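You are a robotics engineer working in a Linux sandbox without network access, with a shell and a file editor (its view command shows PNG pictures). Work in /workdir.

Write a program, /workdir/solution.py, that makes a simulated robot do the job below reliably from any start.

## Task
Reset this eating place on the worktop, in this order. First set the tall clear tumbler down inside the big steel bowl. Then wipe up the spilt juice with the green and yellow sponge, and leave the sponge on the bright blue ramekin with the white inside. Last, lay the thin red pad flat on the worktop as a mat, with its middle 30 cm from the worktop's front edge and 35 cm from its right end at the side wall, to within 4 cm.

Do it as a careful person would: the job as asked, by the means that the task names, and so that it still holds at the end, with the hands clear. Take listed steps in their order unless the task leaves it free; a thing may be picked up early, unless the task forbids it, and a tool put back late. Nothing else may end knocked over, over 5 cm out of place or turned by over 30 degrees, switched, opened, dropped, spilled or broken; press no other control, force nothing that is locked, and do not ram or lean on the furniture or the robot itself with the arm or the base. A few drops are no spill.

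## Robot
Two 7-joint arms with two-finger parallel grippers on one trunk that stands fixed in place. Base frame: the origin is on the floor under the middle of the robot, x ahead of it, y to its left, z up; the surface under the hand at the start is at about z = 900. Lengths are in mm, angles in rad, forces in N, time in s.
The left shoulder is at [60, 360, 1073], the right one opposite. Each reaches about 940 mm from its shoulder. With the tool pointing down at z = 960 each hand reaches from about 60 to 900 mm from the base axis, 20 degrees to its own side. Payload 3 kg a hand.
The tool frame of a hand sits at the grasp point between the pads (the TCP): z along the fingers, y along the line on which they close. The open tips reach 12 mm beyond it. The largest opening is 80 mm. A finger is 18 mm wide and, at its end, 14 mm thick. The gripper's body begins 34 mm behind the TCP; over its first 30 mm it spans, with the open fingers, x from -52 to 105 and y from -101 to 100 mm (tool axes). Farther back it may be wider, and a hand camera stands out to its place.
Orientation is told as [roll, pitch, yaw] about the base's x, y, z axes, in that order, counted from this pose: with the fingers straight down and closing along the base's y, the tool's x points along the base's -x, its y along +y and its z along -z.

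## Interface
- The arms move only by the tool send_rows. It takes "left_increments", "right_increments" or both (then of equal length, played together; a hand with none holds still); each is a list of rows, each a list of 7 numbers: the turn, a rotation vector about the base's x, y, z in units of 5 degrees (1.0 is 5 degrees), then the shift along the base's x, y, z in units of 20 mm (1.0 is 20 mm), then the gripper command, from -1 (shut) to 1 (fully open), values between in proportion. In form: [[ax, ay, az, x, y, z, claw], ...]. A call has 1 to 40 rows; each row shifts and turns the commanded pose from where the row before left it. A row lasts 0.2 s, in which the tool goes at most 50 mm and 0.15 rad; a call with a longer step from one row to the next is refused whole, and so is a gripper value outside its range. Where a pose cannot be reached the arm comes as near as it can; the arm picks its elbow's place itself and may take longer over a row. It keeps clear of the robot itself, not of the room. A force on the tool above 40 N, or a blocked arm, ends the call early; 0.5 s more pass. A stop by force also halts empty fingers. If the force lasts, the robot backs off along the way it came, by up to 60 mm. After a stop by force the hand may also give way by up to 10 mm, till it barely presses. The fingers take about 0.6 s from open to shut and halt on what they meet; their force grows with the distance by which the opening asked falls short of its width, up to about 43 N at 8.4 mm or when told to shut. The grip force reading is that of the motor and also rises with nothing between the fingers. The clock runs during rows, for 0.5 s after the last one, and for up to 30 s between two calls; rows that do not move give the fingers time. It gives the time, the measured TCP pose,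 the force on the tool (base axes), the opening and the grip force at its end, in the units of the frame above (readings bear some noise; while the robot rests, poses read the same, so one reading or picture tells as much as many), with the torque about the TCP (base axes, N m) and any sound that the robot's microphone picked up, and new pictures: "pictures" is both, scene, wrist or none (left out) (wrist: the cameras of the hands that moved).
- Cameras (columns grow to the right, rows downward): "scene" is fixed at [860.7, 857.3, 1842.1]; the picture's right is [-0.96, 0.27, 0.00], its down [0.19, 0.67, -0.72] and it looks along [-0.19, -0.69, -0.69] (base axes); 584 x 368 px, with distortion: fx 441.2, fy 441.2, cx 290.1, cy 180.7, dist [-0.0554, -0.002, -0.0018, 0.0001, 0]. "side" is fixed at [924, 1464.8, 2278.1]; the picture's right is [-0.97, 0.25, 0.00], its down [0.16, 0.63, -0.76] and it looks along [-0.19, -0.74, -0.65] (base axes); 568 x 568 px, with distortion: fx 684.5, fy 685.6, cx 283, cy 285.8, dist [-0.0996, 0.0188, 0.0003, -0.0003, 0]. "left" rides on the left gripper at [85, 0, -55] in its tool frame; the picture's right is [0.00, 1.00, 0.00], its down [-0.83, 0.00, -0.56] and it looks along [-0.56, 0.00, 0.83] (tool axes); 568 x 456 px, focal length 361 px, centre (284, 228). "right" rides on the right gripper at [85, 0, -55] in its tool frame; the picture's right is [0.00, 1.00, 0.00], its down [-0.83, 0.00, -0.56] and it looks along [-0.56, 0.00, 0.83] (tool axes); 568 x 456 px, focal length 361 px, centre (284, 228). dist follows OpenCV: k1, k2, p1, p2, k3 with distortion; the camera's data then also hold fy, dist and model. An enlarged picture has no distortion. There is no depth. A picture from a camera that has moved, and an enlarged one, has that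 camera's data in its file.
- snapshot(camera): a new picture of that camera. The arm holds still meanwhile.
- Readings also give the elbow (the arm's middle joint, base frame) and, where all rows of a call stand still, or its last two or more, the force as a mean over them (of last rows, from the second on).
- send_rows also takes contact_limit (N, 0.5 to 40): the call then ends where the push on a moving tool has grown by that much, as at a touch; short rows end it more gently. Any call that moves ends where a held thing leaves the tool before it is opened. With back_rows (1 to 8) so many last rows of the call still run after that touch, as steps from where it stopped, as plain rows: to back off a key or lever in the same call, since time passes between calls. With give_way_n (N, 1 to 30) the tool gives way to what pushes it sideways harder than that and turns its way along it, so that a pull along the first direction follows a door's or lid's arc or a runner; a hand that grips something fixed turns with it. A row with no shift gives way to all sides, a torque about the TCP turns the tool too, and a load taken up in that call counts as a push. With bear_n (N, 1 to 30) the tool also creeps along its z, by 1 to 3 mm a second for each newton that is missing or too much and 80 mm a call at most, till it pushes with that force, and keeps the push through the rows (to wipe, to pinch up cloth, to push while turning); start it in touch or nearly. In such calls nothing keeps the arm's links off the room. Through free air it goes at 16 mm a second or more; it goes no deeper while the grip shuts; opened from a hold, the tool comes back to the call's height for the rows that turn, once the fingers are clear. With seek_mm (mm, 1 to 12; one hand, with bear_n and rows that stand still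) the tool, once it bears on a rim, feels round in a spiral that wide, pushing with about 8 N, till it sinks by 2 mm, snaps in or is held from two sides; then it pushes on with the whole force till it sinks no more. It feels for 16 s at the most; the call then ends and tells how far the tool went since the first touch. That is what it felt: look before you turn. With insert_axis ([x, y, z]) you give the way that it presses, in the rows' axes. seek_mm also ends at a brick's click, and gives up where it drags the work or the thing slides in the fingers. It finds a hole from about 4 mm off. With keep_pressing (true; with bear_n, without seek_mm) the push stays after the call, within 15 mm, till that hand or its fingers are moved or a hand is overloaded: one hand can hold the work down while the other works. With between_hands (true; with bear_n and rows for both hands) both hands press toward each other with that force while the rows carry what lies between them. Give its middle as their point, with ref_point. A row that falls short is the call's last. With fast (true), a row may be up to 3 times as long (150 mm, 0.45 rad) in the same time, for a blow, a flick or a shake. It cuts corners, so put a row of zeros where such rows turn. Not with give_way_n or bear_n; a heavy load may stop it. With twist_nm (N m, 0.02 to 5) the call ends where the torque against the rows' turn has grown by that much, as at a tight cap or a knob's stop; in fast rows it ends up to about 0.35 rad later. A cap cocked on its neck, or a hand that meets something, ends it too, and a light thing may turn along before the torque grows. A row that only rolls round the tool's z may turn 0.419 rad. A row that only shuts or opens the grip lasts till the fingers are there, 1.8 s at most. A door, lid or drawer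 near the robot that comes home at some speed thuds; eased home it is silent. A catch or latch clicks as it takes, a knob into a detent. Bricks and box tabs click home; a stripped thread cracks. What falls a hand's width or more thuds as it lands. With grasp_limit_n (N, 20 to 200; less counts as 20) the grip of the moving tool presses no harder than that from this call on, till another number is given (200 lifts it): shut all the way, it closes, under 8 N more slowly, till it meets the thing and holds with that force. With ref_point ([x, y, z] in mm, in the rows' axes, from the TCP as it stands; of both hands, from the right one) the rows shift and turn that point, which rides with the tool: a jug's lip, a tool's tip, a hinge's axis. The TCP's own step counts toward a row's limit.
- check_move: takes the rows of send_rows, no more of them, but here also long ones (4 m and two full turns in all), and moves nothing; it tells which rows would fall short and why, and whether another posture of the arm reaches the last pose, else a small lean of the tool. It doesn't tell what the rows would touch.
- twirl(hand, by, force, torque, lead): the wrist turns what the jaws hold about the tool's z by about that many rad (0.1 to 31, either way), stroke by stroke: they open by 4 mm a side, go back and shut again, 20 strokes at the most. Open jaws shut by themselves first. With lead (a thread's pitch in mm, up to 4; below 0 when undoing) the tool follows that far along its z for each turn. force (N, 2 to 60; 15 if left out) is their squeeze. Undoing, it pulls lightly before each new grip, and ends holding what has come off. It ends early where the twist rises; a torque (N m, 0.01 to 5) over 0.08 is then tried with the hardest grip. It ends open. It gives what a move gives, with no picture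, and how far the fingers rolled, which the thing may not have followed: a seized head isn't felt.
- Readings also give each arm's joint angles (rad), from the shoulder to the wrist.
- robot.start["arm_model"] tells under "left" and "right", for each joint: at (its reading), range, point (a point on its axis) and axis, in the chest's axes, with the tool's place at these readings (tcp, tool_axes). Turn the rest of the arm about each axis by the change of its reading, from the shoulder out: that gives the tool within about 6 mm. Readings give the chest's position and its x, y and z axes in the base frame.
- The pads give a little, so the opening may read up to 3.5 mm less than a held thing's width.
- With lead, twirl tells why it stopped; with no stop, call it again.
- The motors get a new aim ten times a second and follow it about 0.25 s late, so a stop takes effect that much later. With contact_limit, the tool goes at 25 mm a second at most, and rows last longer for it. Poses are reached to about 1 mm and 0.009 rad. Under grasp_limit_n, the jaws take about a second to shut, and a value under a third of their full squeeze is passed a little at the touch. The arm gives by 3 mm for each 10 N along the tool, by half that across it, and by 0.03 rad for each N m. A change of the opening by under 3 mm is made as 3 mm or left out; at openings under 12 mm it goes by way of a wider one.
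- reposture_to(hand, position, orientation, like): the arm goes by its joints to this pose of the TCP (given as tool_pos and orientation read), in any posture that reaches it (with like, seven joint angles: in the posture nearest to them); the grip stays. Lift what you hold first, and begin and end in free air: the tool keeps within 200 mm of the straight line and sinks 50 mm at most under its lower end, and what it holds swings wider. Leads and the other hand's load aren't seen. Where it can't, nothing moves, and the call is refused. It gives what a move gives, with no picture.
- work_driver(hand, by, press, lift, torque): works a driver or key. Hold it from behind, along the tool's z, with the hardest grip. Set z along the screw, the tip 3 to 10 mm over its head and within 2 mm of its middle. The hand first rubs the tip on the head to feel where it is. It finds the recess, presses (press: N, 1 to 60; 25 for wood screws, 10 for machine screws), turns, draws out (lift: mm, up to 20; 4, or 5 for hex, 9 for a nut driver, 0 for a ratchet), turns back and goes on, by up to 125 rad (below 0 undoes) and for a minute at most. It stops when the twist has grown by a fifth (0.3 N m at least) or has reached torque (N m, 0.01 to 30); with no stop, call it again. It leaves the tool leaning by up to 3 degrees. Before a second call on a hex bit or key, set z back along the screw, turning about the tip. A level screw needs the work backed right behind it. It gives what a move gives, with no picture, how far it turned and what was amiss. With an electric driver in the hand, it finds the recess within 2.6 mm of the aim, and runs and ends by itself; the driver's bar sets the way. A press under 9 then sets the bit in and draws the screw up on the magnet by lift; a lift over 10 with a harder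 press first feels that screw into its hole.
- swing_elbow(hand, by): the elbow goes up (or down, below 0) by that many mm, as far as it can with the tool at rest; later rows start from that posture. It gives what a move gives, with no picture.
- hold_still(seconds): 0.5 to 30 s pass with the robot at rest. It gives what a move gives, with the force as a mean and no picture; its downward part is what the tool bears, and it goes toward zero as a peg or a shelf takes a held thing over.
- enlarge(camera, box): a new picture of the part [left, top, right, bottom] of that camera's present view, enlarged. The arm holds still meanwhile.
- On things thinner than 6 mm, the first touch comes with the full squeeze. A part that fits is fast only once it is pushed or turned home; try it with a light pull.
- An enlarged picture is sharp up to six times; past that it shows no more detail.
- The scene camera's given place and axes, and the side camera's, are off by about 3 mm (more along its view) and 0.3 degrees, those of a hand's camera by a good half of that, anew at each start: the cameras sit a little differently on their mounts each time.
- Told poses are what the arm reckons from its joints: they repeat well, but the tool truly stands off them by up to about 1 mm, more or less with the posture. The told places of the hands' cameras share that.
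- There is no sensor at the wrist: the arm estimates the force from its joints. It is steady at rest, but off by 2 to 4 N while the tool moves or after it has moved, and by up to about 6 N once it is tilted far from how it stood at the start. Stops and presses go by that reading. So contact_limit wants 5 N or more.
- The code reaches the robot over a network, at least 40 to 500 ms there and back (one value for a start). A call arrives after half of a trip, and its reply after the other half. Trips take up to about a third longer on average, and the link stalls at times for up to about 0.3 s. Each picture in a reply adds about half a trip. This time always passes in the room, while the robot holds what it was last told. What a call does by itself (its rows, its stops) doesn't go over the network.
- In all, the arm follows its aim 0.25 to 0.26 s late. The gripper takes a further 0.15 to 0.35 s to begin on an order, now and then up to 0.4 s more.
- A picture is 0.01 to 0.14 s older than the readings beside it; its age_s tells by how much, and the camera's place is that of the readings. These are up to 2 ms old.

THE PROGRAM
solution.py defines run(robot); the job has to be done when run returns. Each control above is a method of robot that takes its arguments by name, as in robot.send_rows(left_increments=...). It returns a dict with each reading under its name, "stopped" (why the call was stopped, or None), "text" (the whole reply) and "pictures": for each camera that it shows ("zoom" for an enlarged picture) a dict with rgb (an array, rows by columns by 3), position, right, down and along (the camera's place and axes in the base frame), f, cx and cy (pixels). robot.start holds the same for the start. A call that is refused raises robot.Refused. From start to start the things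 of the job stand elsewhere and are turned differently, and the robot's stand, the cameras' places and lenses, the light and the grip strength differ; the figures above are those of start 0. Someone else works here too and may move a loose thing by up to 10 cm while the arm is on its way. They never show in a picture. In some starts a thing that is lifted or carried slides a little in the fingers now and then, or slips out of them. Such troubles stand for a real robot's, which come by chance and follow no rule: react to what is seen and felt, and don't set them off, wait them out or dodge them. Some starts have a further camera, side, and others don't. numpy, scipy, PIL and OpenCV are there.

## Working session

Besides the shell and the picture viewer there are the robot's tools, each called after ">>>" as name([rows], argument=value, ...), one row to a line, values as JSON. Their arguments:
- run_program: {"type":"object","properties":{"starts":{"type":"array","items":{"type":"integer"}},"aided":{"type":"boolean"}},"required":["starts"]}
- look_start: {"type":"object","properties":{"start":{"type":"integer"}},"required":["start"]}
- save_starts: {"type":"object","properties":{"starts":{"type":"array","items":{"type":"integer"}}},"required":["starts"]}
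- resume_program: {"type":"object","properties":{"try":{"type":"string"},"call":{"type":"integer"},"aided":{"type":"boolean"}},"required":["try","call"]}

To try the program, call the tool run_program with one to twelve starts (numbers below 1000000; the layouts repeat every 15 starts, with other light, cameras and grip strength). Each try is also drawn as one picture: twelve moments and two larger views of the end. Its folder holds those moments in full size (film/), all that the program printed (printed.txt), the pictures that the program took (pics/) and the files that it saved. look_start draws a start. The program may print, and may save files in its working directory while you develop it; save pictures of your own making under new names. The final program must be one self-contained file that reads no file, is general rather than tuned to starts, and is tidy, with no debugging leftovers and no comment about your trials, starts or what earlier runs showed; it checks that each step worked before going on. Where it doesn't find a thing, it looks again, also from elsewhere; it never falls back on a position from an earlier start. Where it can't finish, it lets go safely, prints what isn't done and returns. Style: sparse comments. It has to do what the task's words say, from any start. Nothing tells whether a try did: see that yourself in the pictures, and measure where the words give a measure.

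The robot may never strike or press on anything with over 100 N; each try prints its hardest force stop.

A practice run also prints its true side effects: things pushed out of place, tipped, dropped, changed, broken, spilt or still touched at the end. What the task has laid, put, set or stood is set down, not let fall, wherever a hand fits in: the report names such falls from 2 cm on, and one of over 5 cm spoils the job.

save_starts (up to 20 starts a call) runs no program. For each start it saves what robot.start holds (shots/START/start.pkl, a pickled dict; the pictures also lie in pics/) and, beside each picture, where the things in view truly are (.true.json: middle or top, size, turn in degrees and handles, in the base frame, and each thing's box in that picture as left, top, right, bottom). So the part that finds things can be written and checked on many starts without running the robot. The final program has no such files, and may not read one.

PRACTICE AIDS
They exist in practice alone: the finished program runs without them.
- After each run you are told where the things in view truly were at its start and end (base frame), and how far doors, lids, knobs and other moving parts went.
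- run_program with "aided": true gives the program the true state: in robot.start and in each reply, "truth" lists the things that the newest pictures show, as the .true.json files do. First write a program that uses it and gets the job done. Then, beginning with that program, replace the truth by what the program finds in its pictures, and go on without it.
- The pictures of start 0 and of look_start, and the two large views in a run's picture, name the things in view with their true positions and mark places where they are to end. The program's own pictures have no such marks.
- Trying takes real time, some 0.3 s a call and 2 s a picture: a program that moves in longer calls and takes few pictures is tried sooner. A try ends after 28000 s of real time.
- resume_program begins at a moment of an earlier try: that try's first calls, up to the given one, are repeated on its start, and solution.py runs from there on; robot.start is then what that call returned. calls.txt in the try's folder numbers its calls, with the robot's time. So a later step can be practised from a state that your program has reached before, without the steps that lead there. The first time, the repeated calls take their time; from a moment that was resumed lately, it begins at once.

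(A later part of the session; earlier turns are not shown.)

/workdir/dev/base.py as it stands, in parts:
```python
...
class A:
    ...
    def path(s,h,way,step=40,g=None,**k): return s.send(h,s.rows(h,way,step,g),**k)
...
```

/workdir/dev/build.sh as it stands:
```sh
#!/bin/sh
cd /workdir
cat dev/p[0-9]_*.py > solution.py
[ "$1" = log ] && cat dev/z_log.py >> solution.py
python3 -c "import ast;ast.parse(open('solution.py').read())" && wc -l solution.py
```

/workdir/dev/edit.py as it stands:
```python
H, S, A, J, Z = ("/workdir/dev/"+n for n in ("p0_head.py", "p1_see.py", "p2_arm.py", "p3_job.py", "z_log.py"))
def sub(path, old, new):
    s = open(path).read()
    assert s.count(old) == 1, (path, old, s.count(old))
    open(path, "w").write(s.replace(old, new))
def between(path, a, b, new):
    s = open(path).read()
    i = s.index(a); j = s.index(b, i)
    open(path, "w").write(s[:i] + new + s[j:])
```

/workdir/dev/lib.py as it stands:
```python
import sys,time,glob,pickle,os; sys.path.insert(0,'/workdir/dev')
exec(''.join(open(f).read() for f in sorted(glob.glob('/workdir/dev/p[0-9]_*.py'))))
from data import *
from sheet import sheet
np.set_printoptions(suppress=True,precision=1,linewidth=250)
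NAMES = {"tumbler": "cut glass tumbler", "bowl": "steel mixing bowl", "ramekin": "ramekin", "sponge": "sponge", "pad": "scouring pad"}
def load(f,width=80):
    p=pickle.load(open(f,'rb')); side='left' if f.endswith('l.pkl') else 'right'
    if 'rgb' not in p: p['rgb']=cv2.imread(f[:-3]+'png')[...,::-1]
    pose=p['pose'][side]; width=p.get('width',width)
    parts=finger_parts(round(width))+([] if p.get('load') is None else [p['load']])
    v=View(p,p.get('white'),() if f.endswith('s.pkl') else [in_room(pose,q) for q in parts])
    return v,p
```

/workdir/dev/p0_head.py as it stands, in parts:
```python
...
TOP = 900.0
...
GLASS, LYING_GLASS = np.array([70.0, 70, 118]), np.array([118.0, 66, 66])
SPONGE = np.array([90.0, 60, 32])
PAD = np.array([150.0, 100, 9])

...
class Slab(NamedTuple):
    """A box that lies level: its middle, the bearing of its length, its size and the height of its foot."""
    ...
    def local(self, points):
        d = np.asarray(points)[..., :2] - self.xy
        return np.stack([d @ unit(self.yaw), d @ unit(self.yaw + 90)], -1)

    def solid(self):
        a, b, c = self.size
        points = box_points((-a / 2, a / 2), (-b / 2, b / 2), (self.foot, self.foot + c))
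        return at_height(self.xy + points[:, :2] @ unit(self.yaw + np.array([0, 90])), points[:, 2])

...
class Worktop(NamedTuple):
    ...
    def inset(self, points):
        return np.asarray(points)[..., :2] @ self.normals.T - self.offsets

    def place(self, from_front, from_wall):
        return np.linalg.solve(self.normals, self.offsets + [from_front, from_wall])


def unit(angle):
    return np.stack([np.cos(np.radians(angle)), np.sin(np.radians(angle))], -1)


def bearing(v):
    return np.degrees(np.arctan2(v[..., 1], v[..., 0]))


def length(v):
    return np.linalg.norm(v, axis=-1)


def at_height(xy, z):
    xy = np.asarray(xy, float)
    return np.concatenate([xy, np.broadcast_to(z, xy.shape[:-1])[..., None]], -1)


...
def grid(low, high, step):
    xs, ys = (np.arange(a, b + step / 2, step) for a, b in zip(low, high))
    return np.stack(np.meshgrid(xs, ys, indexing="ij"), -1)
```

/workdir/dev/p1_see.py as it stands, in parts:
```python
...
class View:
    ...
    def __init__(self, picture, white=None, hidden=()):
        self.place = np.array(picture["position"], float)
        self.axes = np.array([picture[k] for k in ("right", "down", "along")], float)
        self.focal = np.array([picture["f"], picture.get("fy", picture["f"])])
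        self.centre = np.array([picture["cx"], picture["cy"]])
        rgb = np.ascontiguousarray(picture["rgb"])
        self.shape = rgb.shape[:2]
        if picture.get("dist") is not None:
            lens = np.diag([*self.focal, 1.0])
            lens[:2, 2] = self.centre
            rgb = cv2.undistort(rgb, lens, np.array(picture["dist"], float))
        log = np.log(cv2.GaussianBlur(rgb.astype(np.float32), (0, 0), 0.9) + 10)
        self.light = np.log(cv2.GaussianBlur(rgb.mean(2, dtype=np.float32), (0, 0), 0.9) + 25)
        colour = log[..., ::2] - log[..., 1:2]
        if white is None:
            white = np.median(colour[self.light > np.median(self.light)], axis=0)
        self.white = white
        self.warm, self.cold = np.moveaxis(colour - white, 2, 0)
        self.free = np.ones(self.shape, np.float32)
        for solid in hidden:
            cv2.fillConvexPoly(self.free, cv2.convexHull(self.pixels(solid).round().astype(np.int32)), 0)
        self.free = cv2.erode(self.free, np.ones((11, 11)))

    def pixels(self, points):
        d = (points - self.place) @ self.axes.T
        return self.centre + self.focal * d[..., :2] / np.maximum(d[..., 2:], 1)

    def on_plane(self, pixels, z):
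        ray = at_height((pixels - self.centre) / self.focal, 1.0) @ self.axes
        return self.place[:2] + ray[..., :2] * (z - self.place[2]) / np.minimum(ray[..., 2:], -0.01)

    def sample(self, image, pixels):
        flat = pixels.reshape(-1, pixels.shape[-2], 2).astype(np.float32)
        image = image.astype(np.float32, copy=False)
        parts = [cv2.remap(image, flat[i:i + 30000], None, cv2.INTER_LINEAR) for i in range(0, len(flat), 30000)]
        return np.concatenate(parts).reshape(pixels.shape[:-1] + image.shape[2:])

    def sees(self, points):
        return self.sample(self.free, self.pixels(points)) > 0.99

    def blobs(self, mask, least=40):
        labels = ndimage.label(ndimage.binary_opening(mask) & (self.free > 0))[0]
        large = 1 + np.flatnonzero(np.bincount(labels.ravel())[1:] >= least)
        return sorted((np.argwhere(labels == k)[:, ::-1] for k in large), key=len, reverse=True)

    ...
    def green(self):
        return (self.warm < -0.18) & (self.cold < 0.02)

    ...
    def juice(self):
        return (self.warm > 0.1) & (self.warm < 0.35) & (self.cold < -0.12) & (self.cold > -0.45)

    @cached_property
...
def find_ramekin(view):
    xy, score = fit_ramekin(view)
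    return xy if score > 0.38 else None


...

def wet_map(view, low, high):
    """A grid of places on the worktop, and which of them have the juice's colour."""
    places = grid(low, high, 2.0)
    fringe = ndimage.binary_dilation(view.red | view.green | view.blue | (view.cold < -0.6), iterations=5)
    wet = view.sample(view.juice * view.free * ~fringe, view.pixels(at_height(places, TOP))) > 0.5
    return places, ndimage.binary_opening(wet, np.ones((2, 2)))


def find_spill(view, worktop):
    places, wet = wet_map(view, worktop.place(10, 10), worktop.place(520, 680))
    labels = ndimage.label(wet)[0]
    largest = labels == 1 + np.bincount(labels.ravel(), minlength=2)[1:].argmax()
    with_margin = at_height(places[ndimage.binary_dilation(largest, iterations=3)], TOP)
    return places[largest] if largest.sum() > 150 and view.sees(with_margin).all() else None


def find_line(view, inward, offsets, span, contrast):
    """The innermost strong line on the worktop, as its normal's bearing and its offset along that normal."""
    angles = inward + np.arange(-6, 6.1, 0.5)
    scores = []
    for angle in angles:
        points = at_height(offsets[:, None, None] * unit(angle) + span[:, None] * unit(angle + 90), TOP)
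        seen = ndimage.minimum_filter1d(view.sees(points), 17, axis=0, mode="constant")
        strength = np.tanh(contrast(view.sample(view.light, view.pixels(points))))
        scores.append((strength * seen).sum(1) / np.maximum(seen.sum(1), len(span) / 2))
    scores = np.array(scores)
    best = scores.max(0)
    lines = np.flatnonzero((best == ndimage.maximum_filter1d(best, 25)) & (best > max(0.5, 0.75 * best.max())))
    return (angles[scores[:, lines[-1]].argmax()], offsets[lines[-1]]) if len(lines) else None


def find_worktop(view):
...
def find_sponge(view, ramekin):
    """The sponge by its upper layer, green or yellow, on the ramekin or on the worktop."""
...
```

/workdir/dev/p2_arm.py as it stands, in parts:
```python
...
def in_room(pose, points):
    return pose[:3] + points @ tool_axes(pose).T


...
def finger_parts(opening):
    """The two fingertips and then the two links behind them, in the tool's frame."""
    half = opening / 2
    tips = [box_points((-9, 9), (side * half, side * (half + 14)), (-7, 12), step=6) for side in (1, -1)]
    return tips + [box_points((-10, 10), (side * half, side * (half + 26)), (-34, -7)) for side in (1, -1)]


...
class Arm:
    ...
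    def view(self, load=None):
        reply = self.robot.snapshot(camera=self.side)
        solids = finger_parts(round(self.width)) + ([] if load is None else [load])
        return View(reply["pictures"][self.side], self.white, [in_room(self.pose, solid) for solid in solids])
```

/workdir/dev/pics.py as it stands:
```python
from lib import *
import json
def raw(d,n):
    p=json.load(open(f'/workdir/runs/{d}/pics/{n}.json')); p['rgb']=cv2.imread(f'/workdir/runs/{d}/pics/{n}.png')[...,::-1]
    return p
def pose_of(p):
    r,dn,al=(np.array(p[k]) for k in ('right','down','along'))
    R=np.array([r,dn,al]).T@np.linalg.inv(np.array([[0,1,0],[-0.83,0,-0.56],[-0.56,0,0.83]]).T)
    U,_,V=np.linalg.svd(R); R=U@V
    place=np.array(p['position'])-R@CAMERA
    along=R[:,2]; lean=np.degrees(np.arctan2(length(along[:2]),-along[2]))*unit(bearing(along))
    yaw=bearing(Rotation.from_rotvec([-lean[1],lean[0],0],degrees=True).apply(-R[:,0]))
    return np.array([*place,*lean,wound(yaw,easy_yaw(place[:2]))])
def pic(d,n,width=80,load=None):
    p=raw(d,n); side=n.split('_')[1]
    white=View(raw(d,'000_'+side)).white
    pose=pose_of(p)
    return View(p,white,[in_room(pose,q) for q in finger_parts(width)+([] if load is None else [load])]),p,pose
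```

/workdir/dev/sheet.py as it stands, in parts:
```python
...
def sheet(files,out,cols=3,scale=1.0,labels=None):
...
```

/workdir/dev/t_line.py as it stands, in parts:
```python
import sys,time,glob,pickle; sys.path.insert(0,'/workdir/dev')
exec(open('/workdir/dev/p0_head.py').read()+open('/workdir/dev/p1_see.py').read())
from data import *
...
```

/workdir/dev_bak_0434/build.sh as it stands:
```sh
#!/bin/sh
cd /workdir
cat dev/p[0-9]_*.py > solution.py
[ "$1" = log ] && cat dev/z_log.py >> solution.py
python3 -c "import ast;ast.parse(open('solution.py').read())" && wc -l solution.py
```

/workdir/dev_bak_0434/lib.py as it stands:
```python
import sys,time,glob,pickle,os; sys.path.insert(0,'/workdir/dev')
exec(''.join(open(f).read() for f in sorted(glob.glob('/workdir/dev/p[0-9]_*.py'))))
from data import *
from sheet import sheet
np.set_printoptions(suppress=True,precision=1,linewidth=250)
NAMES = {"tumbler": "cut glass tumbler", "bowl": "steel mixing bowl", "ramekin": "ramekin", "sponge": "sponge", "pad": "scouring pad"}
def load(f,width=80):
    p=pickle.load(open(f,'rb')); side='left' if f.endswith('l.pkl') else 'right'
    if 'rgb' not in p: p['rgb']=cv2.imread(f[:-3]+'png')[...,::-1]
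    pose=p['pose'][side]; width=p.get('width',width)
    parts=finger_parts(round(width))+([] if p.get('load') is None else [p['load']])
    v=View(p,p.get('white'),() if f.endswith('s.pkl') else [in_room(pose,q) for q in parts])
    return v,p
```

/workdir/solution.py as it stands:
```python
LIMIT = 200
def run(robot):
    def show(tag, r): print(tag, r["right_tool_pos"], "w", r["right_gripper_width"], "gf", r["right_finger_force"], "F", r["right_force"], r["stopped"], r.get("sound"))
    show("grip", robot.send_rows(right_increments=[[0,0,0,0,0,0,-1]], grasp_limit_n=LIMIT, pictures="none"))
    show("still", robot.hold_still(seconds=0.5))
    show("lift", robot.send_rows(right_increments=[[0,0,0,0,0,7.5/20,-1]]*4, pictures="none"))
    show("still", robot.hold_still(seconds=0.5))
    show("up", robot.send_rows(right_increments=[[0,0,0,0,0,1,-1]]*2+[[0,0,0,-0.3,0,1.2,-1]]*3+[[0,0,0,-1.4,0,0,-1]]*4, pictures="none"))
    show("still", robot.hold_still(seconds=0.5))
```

```bash
cd /workdir && sh dev/build.sh >/dev/null && cd dev && cat > t_juice.py <<'E'
from pics import *
# last right-hand picture(s) of each clean run: no juice should be seen
import re
rows=[]
tiles=[]
for d in sorted(glob.glob('/workdir/runs/03[789]_start*')+glob.glob('/workdir/runs/029_start*')):
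    d=os.path.basename(d)
    if d[-4:] in('5237','5243','5246'): continue
    names=[os.path.basename(f)[:-4] for f in sorted(glob.glob(f'/workdir/runs/{d}/pics/*_right.png'))]
    v,p,pose=pic(d,names[1]); wt=find_worktop(v); sp=find_spill(v,wt)
    c=sp.mean(0); out=[]
    for n in names[-7:]:
        v,p,pose=pic(d,n)
        places=grid(c-130,c+130,2.0)
        fringe = ndimage.binary_dilation(v.red | v.green | v.blue | (v.cold < -0.6), iterations=5)
        px=v.pixels(at_height(places,TOP)); ok=v.sample(v.free*~fringe,px)>0.99
        ok&=wt.inset(places).min(-1)>8
        w,cd=v.sample(v.warm,px),v.sample(v.cold,px)
        s=ndimage.minimum_filter(np.where(ok,np.minimum(w-cd,np.minimum(w*4,-cd*2)),0),3)
        out.append(s.max())
        if s.max()>0.14:
            im=p['rgb'][...,::-1].copy(); q=px[s>0.14].astype(int); im[q[:,1].clip(0,455),q[:,0].clip(0,567)]=(255,0,255); tiles.append((im,d[-8:]+n))
    print(d,np.round(out,2).tolist())
print(len(tiles))
tiles=tiles[::max(1,len(tiles)//16)][:16]
sheet([t[0] for t in tiles],'/tmp/s.png',4,0.6,[t[1] for t in tiles])
E
python3 t_juice.py
```

```text
029_start200 [0.14000000059604645, 0.12999999523162842, 0.009999999776482582, 0.009999999776482582, 0.09000000357627869, 0.10999999940395355, 0.09000000357627869]
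029_start201 [0.17000000178813934, 0.17000000178813934, 0.029999999329447746, 0.019999999552965164, 0.03999999910593033, 0.14000000059604645, 0.05000000074505806]
029_start202 [0.10000000149011612, 0.15000000596046448, 0.019999999552965164, 0.019999999552965164, 0.019999999552965164, 0.05999999865889549, 0.019999999552965164]
029_start203 [0.1599999964237213, 0.15000000596046448, 0.019999999552965164, 0.05000000074505806, 0.03999999910593033, 0.05999999865889549, 0.03999999910593033]
029_start204 [0.18000000715255737, 0.15000000596046448, 0.009999999776482582, 0.019999999552965164, 0.05000000074505806, 0.05000000074505806, 0.05999999865889549]
029_start205 [0.17000000178813934, 0.1599999964237213, 0.009999999776482582, 0.0, 0.009999999776482582, 0.07999999821186066, 0.009999999776482582]
029_start206 [0.12999999523162842, 0.12999999523162842, 0.11999999731779099, 0.0, 0.11999999731779099, 0.11999999731779099, 0.14000000059604645]
029_start207 [0.1599999964237213, 0.17000000178813934, 0.009999999776482582, 0.009999999776482582, 0.05000000074505806, 0.05000000074505806, 0.05000000074505806]
029_start208 [0.4000000059604645, 0.03999999910593033, 0.0, 0.0, 0.03999999910593033, 0.05000000074505806, 0.03999999910593033]
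029_start209 [0.1599999964237213, 0.14000000059604645, 0.10000000149011612, 0.09000000357627869, 0.11999999731779099, 0.11999999731779099, 0.11999999731779099]
029_start210 [0.36000001430511475, 0.14000000059604645, 0.009999999776482582, 0.009999999776482582, 0.029999999329447746, 0.07999999821186066, 0.019999999552965164]
029_start211 [0.1599999964237213, 0.1599999964237213, 0.009999999776482582, 0.009999999776482582, 0.05000000074505806, 0.03999999910593033, 0.03999999910593033]
037_start212 [0.1599999964237213, 0.12999999523162842, 0.009999999776482582, 0.009999999776482582, 0.05999999865889549, 0.10000000149011612, 0.05000000074505806]
037_start213 [0.12999999523162842, 0.12999999523162842, 0.019999999552965164, 0.009999999776482582, 0.05999999865889549, 0.10000000149011612, 0.07000000029802322]
037_start214 [0.1599999964237213, 0.1599999964237213, 0.009999999776482582, 0.009999999776482582, 0.05999999865889549, 0.05999999865889549, 0.05999999865889549]
037_start215 [0.10999999940395355, 0.12999999523162842, 0.019999999552965164, 0.019999999552965164, 0.14000000059604645, 0.12999999523162842, 0.12999999523162842]
037_start216 [0.1599999964237213, 0.17000000178813934, 0.029999999329447746, 0.009999999776482582, 0.05000000074505806, 0.11999999731779099, 0.05999999865889549]
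037_start217 [0.10999999940395355, 0.15000000596046448, 0.03999999910593033, 0.029999999329447746, 0.009999999776482582, 0.07999999821186066, 0.019999999552965164]
037_start218 [0.019999999552965164, 0.05000000074505806, 0.019999999552965164, 0.009999999776482582, 0.03999999910593033, 0.05999999865889549, 0.03999999910593033]
037_start219 [0.3799999952316284, 0.15000000596046448, 0.009999999776482582, 0.019999999552965164, 0.05000000074505806, 0.05000000074505806, 0.05000000074505806]
037_start220 [0.1599999964237213, 0.1599999964237213, 0.009999999776482582, 0.0, 0.019999999552965164, 0.07999999821186066, 0.009999999776482582]
037_start221 [0.12999999523162842, 0.14000000059604645, 0.10999999940395355, 0.0, 0.11999999731779099, 0.10999999940395355, 0.12999999523162842]
037_start222 [0.15000000596046448, 0.07000000029802322, 0.009999999776482582, 0.0, 0.019999999552965164, 0.07999999821186066, 0.009999999776482582]
037_start223 [0.3400000035762787, 0.05000000074505806, 0.009999999776482582, 0.0, 0.03999999910593033, 0.05000000074505806, 0.05000000074505806]
038_start224 [0.1599999964237213, 0.15000000596046448, 0.12999999523162842, 0.11999999731779099, 0.14000000059604645, 0.11999999731779099, 0.11999999731779099]
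038_start225 [0.1899999976158142, 0.15000000596046448, 0.019999999552965164, 0.009999999776482582, 0.029999999329447746, 0.11999999731779099, 0.019999999552965164]
038_start226 [0.1599999964237213, 0.07999999821186066, 0.0, 0.0, 0.019999999552965164, 0.07999999821186066, 0.019999999552965164]
038_start227 [0.15000000596046448, 0.14000000059604645, 0.019999999552965164, 0.0, 0.03999999910593033, 0.05000000074505806, 0.029999999329447746]
038_start228 [0.11999999731779099, 0.11999999731779099, 0.019999999552965164, 0.009999999776482582, 0.07999999821186066, 0.11999999731779099, 0.05999999865889549]
038_start229 [0.1599999964237213, 0.1599999964237213, 0.009999999776482582, 0.019999999552965164, 0.03999999910593033, 0.05000000074505806, 0.05000000074505806]
038_start230 [0.12999999523162842, 0.14000000059604645, 0.009999999776482582, 0.009999999776482582, 0.07000000029802322, 0.10999999940395355, 0.07000000029802322]
038_start231 [0.15000000596046448, 0.10000000149011612, 0.03999999910593033, 0.03999999910593033, 0.07999999821186066, 0.11999999731779099, 0.10000000149011612]
038_start232 [0.10000000149011612, 0.15000000596046448, 0.03999999910593033, 0.05000000074505806, 0.009999999776482582, 0.05000000074505806, 0.009999999776482582]
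038_start233 [0.17000000178813934, 0.17000000178813934, 0.029999999329447746, 0.03999999910593033, 0.05000000074505806, 0.05000000074505806, 0.05000000074505806]
038_start234 [0.49000000953674316, 0.14000000059604645, 0.009999999776482582, 0.019999999552965164, 0.03999999910593033, 0.05000000074505806, 0.03999999910593033]
038_start235 [0.1599999964237213, 0.1599999964237213, 0.009999999776482582, 0.0, 0.029999999329447746, 0.09000000357627869, 0.009999999776482582]
039_start5236 [0.1599999964237213, 0.17000000178813934, 0.019999999552965164, 0.009999999776482582, 0.05000000074505806, 0.07000000029802322, 0.05000000074505806]
039_start5238 [0.12999999523162842, 0.11999999731779099, 0.009999999776482582, 0.009999999776482582, 0.009999999776482582, 0.05999999865889549, 0.03999999910593033]
039_start5239 [0.1599999964237213, 0.1599999964237213, 0.009999999776482582, 0.019999999552965164, 0.03999999910593033, 0.03999999910593033, 0.03999999910593033]
039_start5240 [0.09000000357627869, 0.14000000059604645, 0.07000000029802322, 0.019999999552965164, 0.12999999523162842, 0.12999999523162842, 0.14000000059604645]
039_start5241 [0.15000000596046448, 0.11999999731779099, 0.09000000357627869, 0.03999999910593033, 0.07999999821186066, 0.10999999940395355, 0.10000000149011612]
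039_start5242 [0.10000000149011612, 0.17000000178813934, 0.03999999910593033, 0.03999999910593033, 0.009999999776482582, 0.07000000029802322, 0.009999999776482582]
039_start5244 [0.1599999964237213, 0.1599999964237213, 0.019999999552965164, 0.009999999776482582, 0.03999999910593033, 0.03999999910593033, 0.03999999910593033]
039_start5245 [0.1599999964237213, 0.17000000178813934, 0.009999999776482582, 0.009999999776482582, 0.019999999552965164, 0.07999999821186066, 0.009999999776482582]
039_start5247 [0.49000000953674316, 0.09000000357627869, 0.019999999552965164, 0.009999999776482582, 0.009999999776482582, 0.07999999821186066, 0.009999999776482582]
58
```

View /tmp/s.png

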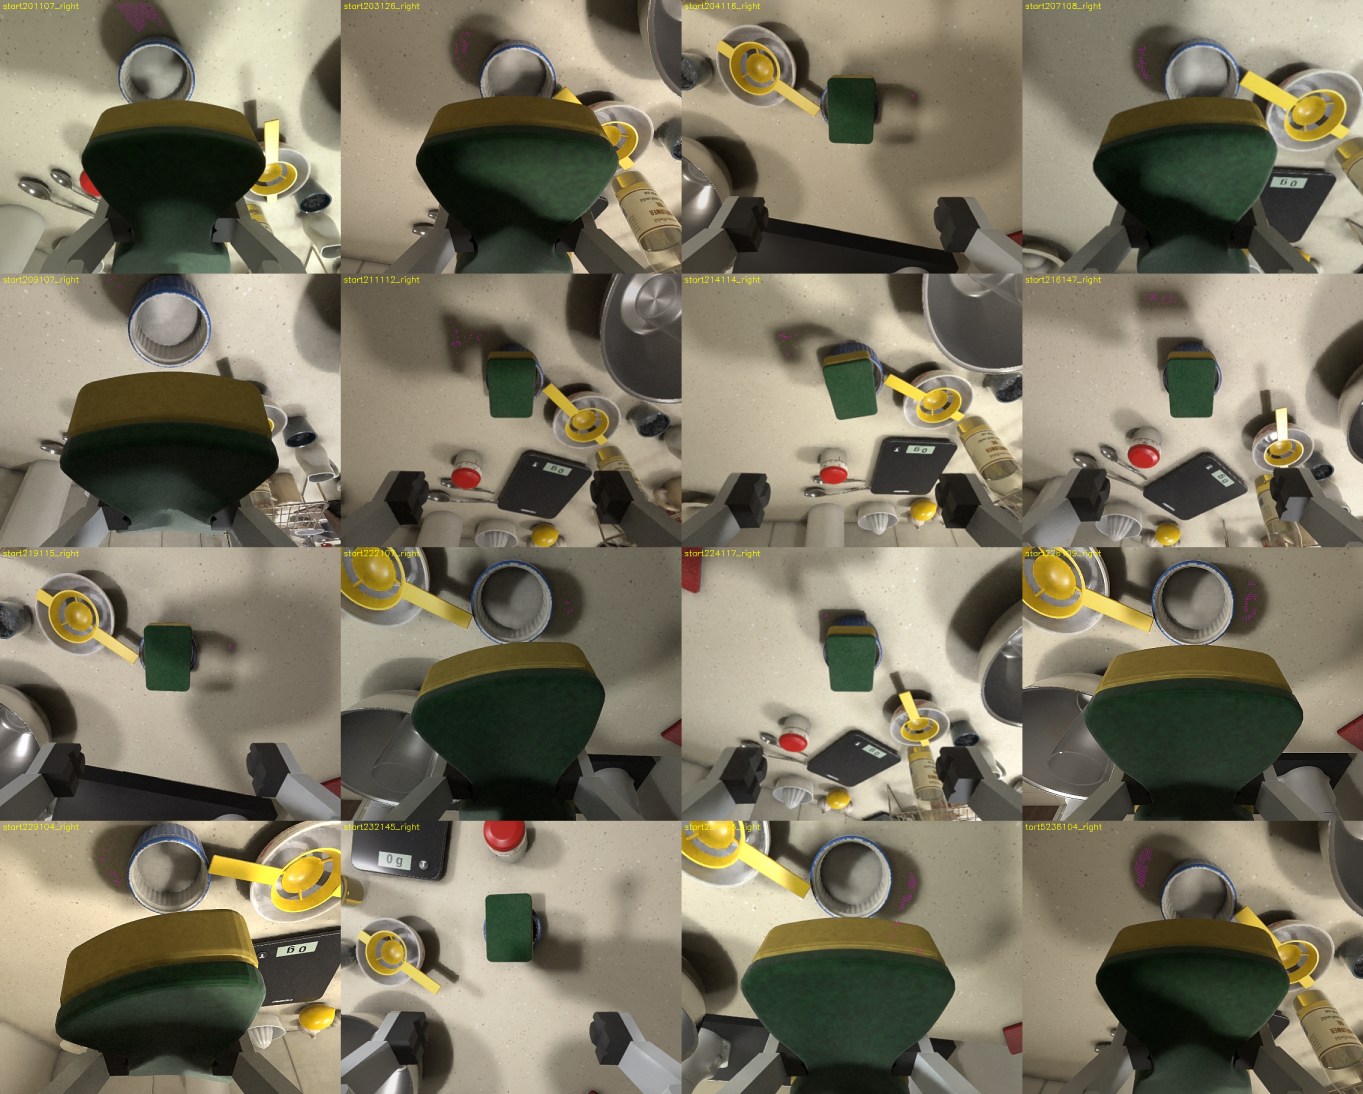

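```bash
cd /workdir/dev && cat > t_juice2.py <<'E'
from pics import *
H=np.zeros((500,700,3),np.float32)
def put(dark,tint,ch):
    x=((dark+0.4)/1.6*700).astype(int); y=(499-(tint+0.15)/0.75*500).astype(int); ok=(x>=0)&(x<700)&(y>=0)&(y<500)
    np.add.at(H[...,ch],(y[ok],x[ok]),1)
def vals(v,places):
    fringe = ndimage.binary_dilation(v.red | v.green | v.blue | (v.cold < -0.6), iterations=5)
    px=v.pixels(at_height(places,TOP)); ok=v.sample(v.free*~fringe,px)>0.99
    l=v.sample(v.light,px)
    return ok, np.percentile(v.light,75)-l, v.sample(v.warm-v.cold,px)
for d in sorted(glob.glob('/workdir/runs/03[789]_start*')):
    d=os.path.basename(d)
    if d[-4:] in('5237','5243','5246'): continue
    names=[os.path.basename(f)[:-4] for f in sorted(glob.glob(f'/workdir/runs/{d}/pics/*_right.png'))]
    v,p,pose=pic(d,names[1]); wt=find_worktop(v); sp=find_spill(v,wt)
    c=sp.mean(0); places=grid(c-75,c+75,2.0)
    ok,dk,t=vals(v,places); m=ok&(length(places-c)<20); put(dk[m],t[m],2)
    for n in names[-6:]:
        v,p,pose=pic(d,n); ok,dk,t=vals(v,places); put(dk[ok],t[ok],0)
for n in ['101_right','127_right','129_right','179_right','194_right','238_right']:
    v,p,pose=pic('039_start5246',n); places=grid([600,-250],[800,-20],2.0); ok,dk,t=vals(v,places); m=ndimage.binary_erosion(ok&(t>0.15),iterations=2); put(dk[m],t[m],1)
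im=(255*np.clip(np.log1p(H)/2,0,1)).astype(np.uint8)
for t in np.arange(-0.1,0.6,0.1):
    y=int(499-(t+0.15)/0.75*500); cv2.line(im,(0,y),(699,y),(90,90,90)); cv2.putText(im,f'{t:.1f}',(2,y-2),0,0.4,(255,255,255))
for t in np.arange(-0.2,1.2,0.2):
    x=int((t+0.4)/1.6*700); cv2.line(im,(x,0),(x,499),(90,90,90)); cv2.putText(im,f'{t:.1f}',(x+2,495),0,0.4,(255,255,255))
cv2.imwrite('/tmp/s.png',im)
E
python3 t_juice2.py
```

```text
(no output)
```

View /tmp/s.png

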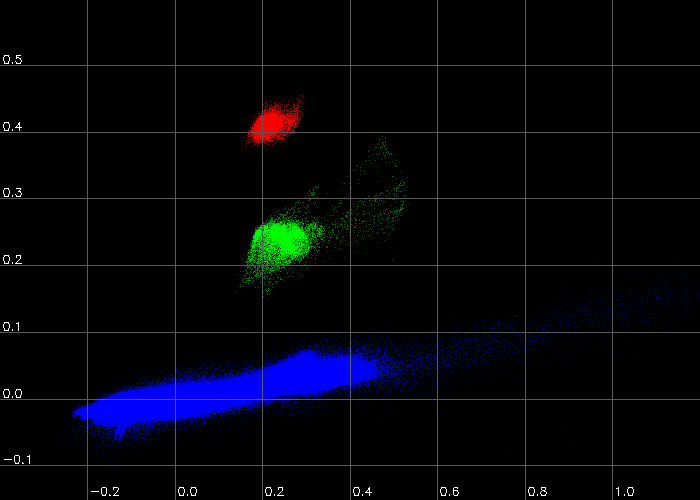

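```bash
cd /workdir/dev && mkdir -p bak037 && cp p?_*.py bak037/ && python3 - <<'E'
from edit import *
sub(S,'''        return (self.warm > 0.1) & (self.warm < 0.35) & (self.cold < -0.12) & (self.cold > -0.45)
''','''        """Orange, even if smeared thin, and more so than shade makes the bare worktop."""
        shade = np.percentile(self.light, 75) - self.light
        orange = (self.warm > 0.04) & (self.warm < 0.35) & (self.cold < -0.06) & (self.cold > -0.45)
        return orange & (self.warm - self.cold > 0.11 + 0.14 * shade)
''')
between(S,'def wet_map','def find_line','''def wet_map(view, places):
    """Which of a grid of places on the worktop have the juice's colour."""
    fringe = ndimage.binary_dilation(view.red | view.green | view.blue | (view.cold < -0.6), iterations=5)
    wet = view.sample(view.juice * view.free * ~fringe, view.pixels(at_height(places, TOP))) > 0.5
    return ndimage.binary_opening(wet, np.ones((2, 2)))


def find_spill(view, worktop):
    """The points of the largest puddle and of those close to it."""
    places = grid(worktop.place(10, 10), worktop.place(520, 680), 2.0)
    wet = wet_map(view, places)
    labels = ndimage.label(ndimage.binary_dilation(wet, iterations=7))[0] * wet
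    largest = labels == 1 + np.bincount(labels.ravel(), minlength=2)[1:].argmax()
    with_margin = at_height(places[ndimage.binary_dilation(largest, iterations=3)], TOP)
    return places[largest] if largest.sum() > 150 and view.sees(with_margin).all() else None


''')
E
cat > t_spill.py <<'E'
from pics import *
old={}
exec(''.join(open(f).read() for f in sorted(glob.glob('/workdir/dev/bak037/p[0-9]_*.py'))),old)
bad=[];N=0;ratios=[];stray=[]
for d in sorted(glob.glob('/workdir/runs/0[23]?_start*')):
    d=os.path.basename(d)
    names=[os.path.basename(f)[:-4] for f in sorted(glob.glob(f'/workdir/runs/{d}/pics/*_right.png'))]
    if len(names)<4 or '000_right' not in names: continue
    v,p,pose=pic(d,names[1]); wt=find_worktop(v)
    if wt is None: continue
    for n in names[1:4]:
        v,p,pose=pic(d,n)
        vo=old['View'](p,v.white,[in_room(pose,q) for q in finger_parts(80)])
        a,b=old['find_spill'](vo,wt),find_spill(v,wt); N+=1
        places = grid(wt.place(10, 10), wt.place(520, 680), 2.0); wet=wet_map(v,places)
        if a is not None: stray.append((length(places[wet]-a.mean(0))>70).sum())
        if (a is None)!=(b is None) or a is not None and (length(a.mean(0)-b.mean(0))>3 or length(b-a.mean(0)).max()>60):
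            im=p['rgb'][...,::-1].copy(); q=v.pixels(at_height(places[wet],TOP)).astype(int); im[q[:,1].clip(0,455),q[:,0].clip(0,567)]=(255,0,255)
            bad.append((im,d+n+f' {a is None} {b is None}'))
        elif a is not None: ratios.append(len(b)/len(a))
print(N,len(bad),np.percentile(ratios,[0,50,100]).tolist(),np.percentile(stray,[50,90,99,100]))
bad=bad[::max(1,len(bad)//12)][:12]
if bad: sheet([t[0] for t in bad],'/tmp/s.png',4,0.6,[t[1] for t in bad])
E
python3 t_spill.py
```

```text
378 1 [1.0413749204328453, 1.1368055555555556, 1.2016348773841963] [ 14.5  47.6 114.7 145. ]
```

View /tmp/s.png

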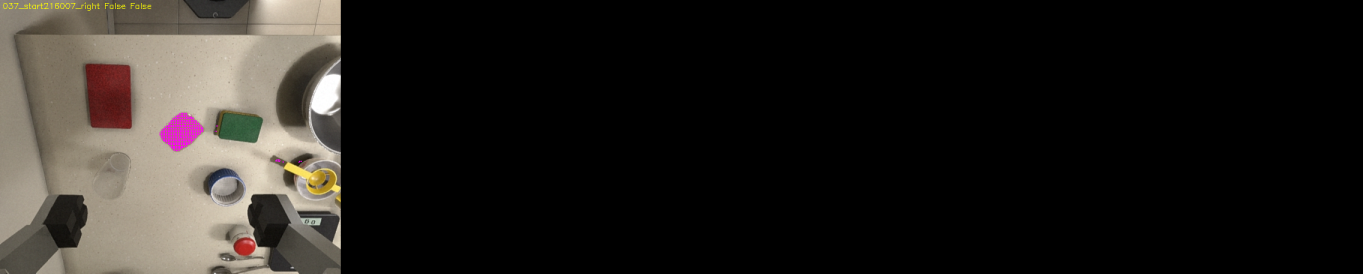

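```bash
cd /workdir/dev && python3 - <<'E'
from edit import *
sub(H,'SPONGE = np.array([90.0, 60, 32])\n','SPONGE, ON_EDGE = np.array([90.0, 60, 32]), np.array([90.0, 32, 60])\n') if 'SPONGE = np' in open(H).read() else sub(S,'SPONGE = np.array([90.0, 60, 32])\n','SPONGE, ON_EDGE = np.array([90.0, 60, 32]), np.array([90.0, 32, 60])\n')
sub(S,'''    wet = wet_map(view, places)
    labels''','''    wet = ndimage.binary_opening(wet_map(view, places), np.ones((3, 3)))
    labels''')
sub(S,'''            cv2.fillConvexPoly(self.free, cv2.convexHull(self.pixels(solid).round().astype(np.int32)), 0)
''','''            self.draw(self.free, solid, 0)
''')
sub(S,'''    def on_plane(self''','''    def draw(self, image, solid, value):
        cv2.fillConvexPoly(image, cv2.convexHull(self.pixels(solid).round().astype(np.int32)), value)

    def on_plane(self''')
open(S,'a').write('''

def find_sponge_on_edge(view):
    """The sponge standing on a long edge, as a slab with the yellow face to the left of its bearing."""
    def overlap(sponge):
        drawn = np.zeros_like(seen)
        green_and_yellow = (1, -13, 6), (2, 3, 26)
        for colour, aside, thick in green_and_yellow[::1 if sponge.local(view.place)[1] > -10 else -1]:
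            middle = sponge.xy + aside * unit(sponge.yaw + 90)
            view.draw(drawn, Slab(middle, sponge.yaw, np.array([ON_EDGE[0], thick, ON_EDGE[2]])).solid(), colour)
        return np.count_nonzero(drawn & seen) / np.count_nonzero(drawn | seen)

    for blob in view.blobs(ndimage.binary_closing(view.green | view.yellow, iterations=2), 300)[:3]:
        seen = np.zeros(view.shape, np.uint8)
        seen.T[*blob.T] = 2 - view.green.T[*blob.T]
        xy = view.on_plane(blob, TOP + ON_EDGE[2] / 2).mean(0)
        best = max((Slab(xy, yaw, ON_EDGE) for yaw in range(0, 360, 4)), key=overlap)
        if overlap(best) > 0.72:
            return best
    return None
''')
E
grep -n "ON_EDGE" p0_head.py | head -2
cat > t_edge.py <<'E'
from pics import *
import inspect
src=open('/workdir/dev/p1_see.py').read(); src=src[src.index('def find_sponge_on_edge'):].replace("        if overlap(best) > 0.72:\n            return best\n","        OUT.append((overlap(best),best))\n")
OUT=[]; exec(src)
def best(v):
    OUT.clear(); find_sponge_on_edge(v); return max(OUT,key=lambda o:o[0],default=(0,None))
d='039_start5243'
names=[os.path.basename(f)[:-4] for f in sorted(glob.glob(f'/workdir/runs/{d}/pics/*_right.png'))]
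for n in names[names.index('078_right'):][:12]:
    v,p,pose=pic(d,n); t=time.time(); s,b=best(v); print(n,round(s,2),b and (b.xy-[535,-54],b.yaw),'flat',find_sponge(v,None) is not None,round(time.time()-t,1))
neg=[]
for d in sorted(glob.glob('/workdir/runs/037_start*')):
    d=os.path.basename(d)
    for f in sorted(glob.glob(f'/workdir/runs/{d}/pics/*_right.png')):
        n=os.path.basename(f)[:-4]; v,p,pose=pic(d,n); neg.append((round(best(v)[0],2),d,n,find_sponge(v,find_ramekin(v)) is not None))
print(len(neg),sorted(neg)[::-1][:8])
E
python3 t_edge.py
```

```text
31:SPONGE, ON_EDGE = np.array([90.0, 60, 32]), np.array([90.0, 32, 60])
078_right 0.85 (array([ 1.4, -3.2]), 0) flat False 0.1
082_right 0.77 (array([1.3, 5.9]), 4) flat False 0.1
087_right 0.63 (array([2.8, 6.9]), 4) flat False 0.1
089_right 0.82 (array([ 0.3, -2.3]), 0) flat False 0.1
094_right 0.26 (array([ 23.4, -20.3]), 20) flat False 0.1
096_right 0.83 (array([1.4, 5.2]), 4) flat False 0.1
100_right 0.61 (array([-3.4,  8.7]), 0) flat False 0.1
104_right 0.82 (array([ 0.5, -2.4]), 0) flat False 0.3
112_right 0.76 (array([2.3, 3.5]), 4) flat False 0.2
116_right 0.77 (array([1.2, 6.2]), 4) flat False 0.2
120_right 0.57 (array([2.7, 8.4]), 8) flat False 0.1
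123_right 0.83 (array([ 0.2, -2.3]), 0) flat False 0.2
267 [(np.float64(0.69), '037_start221', '099_right', False), (np.float64(0.63), '037_start218', '137_right', False), (np.float64(0.63), '037_start216', '147_right', False), (np.float64(0.59), '037_start223', '098_right', False), (np.float64(0.59), '037_start221', '104_right', False), (np.float64(0.58), '037_start222', '005_right', True), (np.float64(0.58), '037_start214', '114_right', False), (np.float64(0.57), '037_start222', '006_right', True)]
```

```bash
cd /workdir/dev && python3 - <<'E'
from pics import *
d='039_start5243'; ims=[]
for n in ['078_right','082_right','087_right','100_right','120_right','094_right']:
    v,p,pose=pic(d,n); c=v.pixels(np.array([535,-54,930.])).astype(int)
    im=p['rgb'][...,::-1].copy(); m=np.zeros_like(im); m[v.green]=(0,160,0); m[v.yellow]+=np.array((0,90,255),np.uint8)
    for a in (im,m):
        a=cv2.copyMakeBorder(a,70,70,70,70,0)[c[1]:c[1]+140,c[0]:c[0]+140]; a=cv2.resize(a,None,fx=2,fy=2,interpolation=cv2.INTER_NEAREST)
        q=(v.pixels(Slab(np.array([535,-54.]),3,ON_EDGE).solid())-c+70.25)*2
        cv2.polylines(a,[cv2.convexHull(q.round().astype(np.int32))],True,(255,0,255)); ims.append(a)
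sheet(ims,'/tmp/s.png',6,0.8)
E
```

```text
(no output)
```

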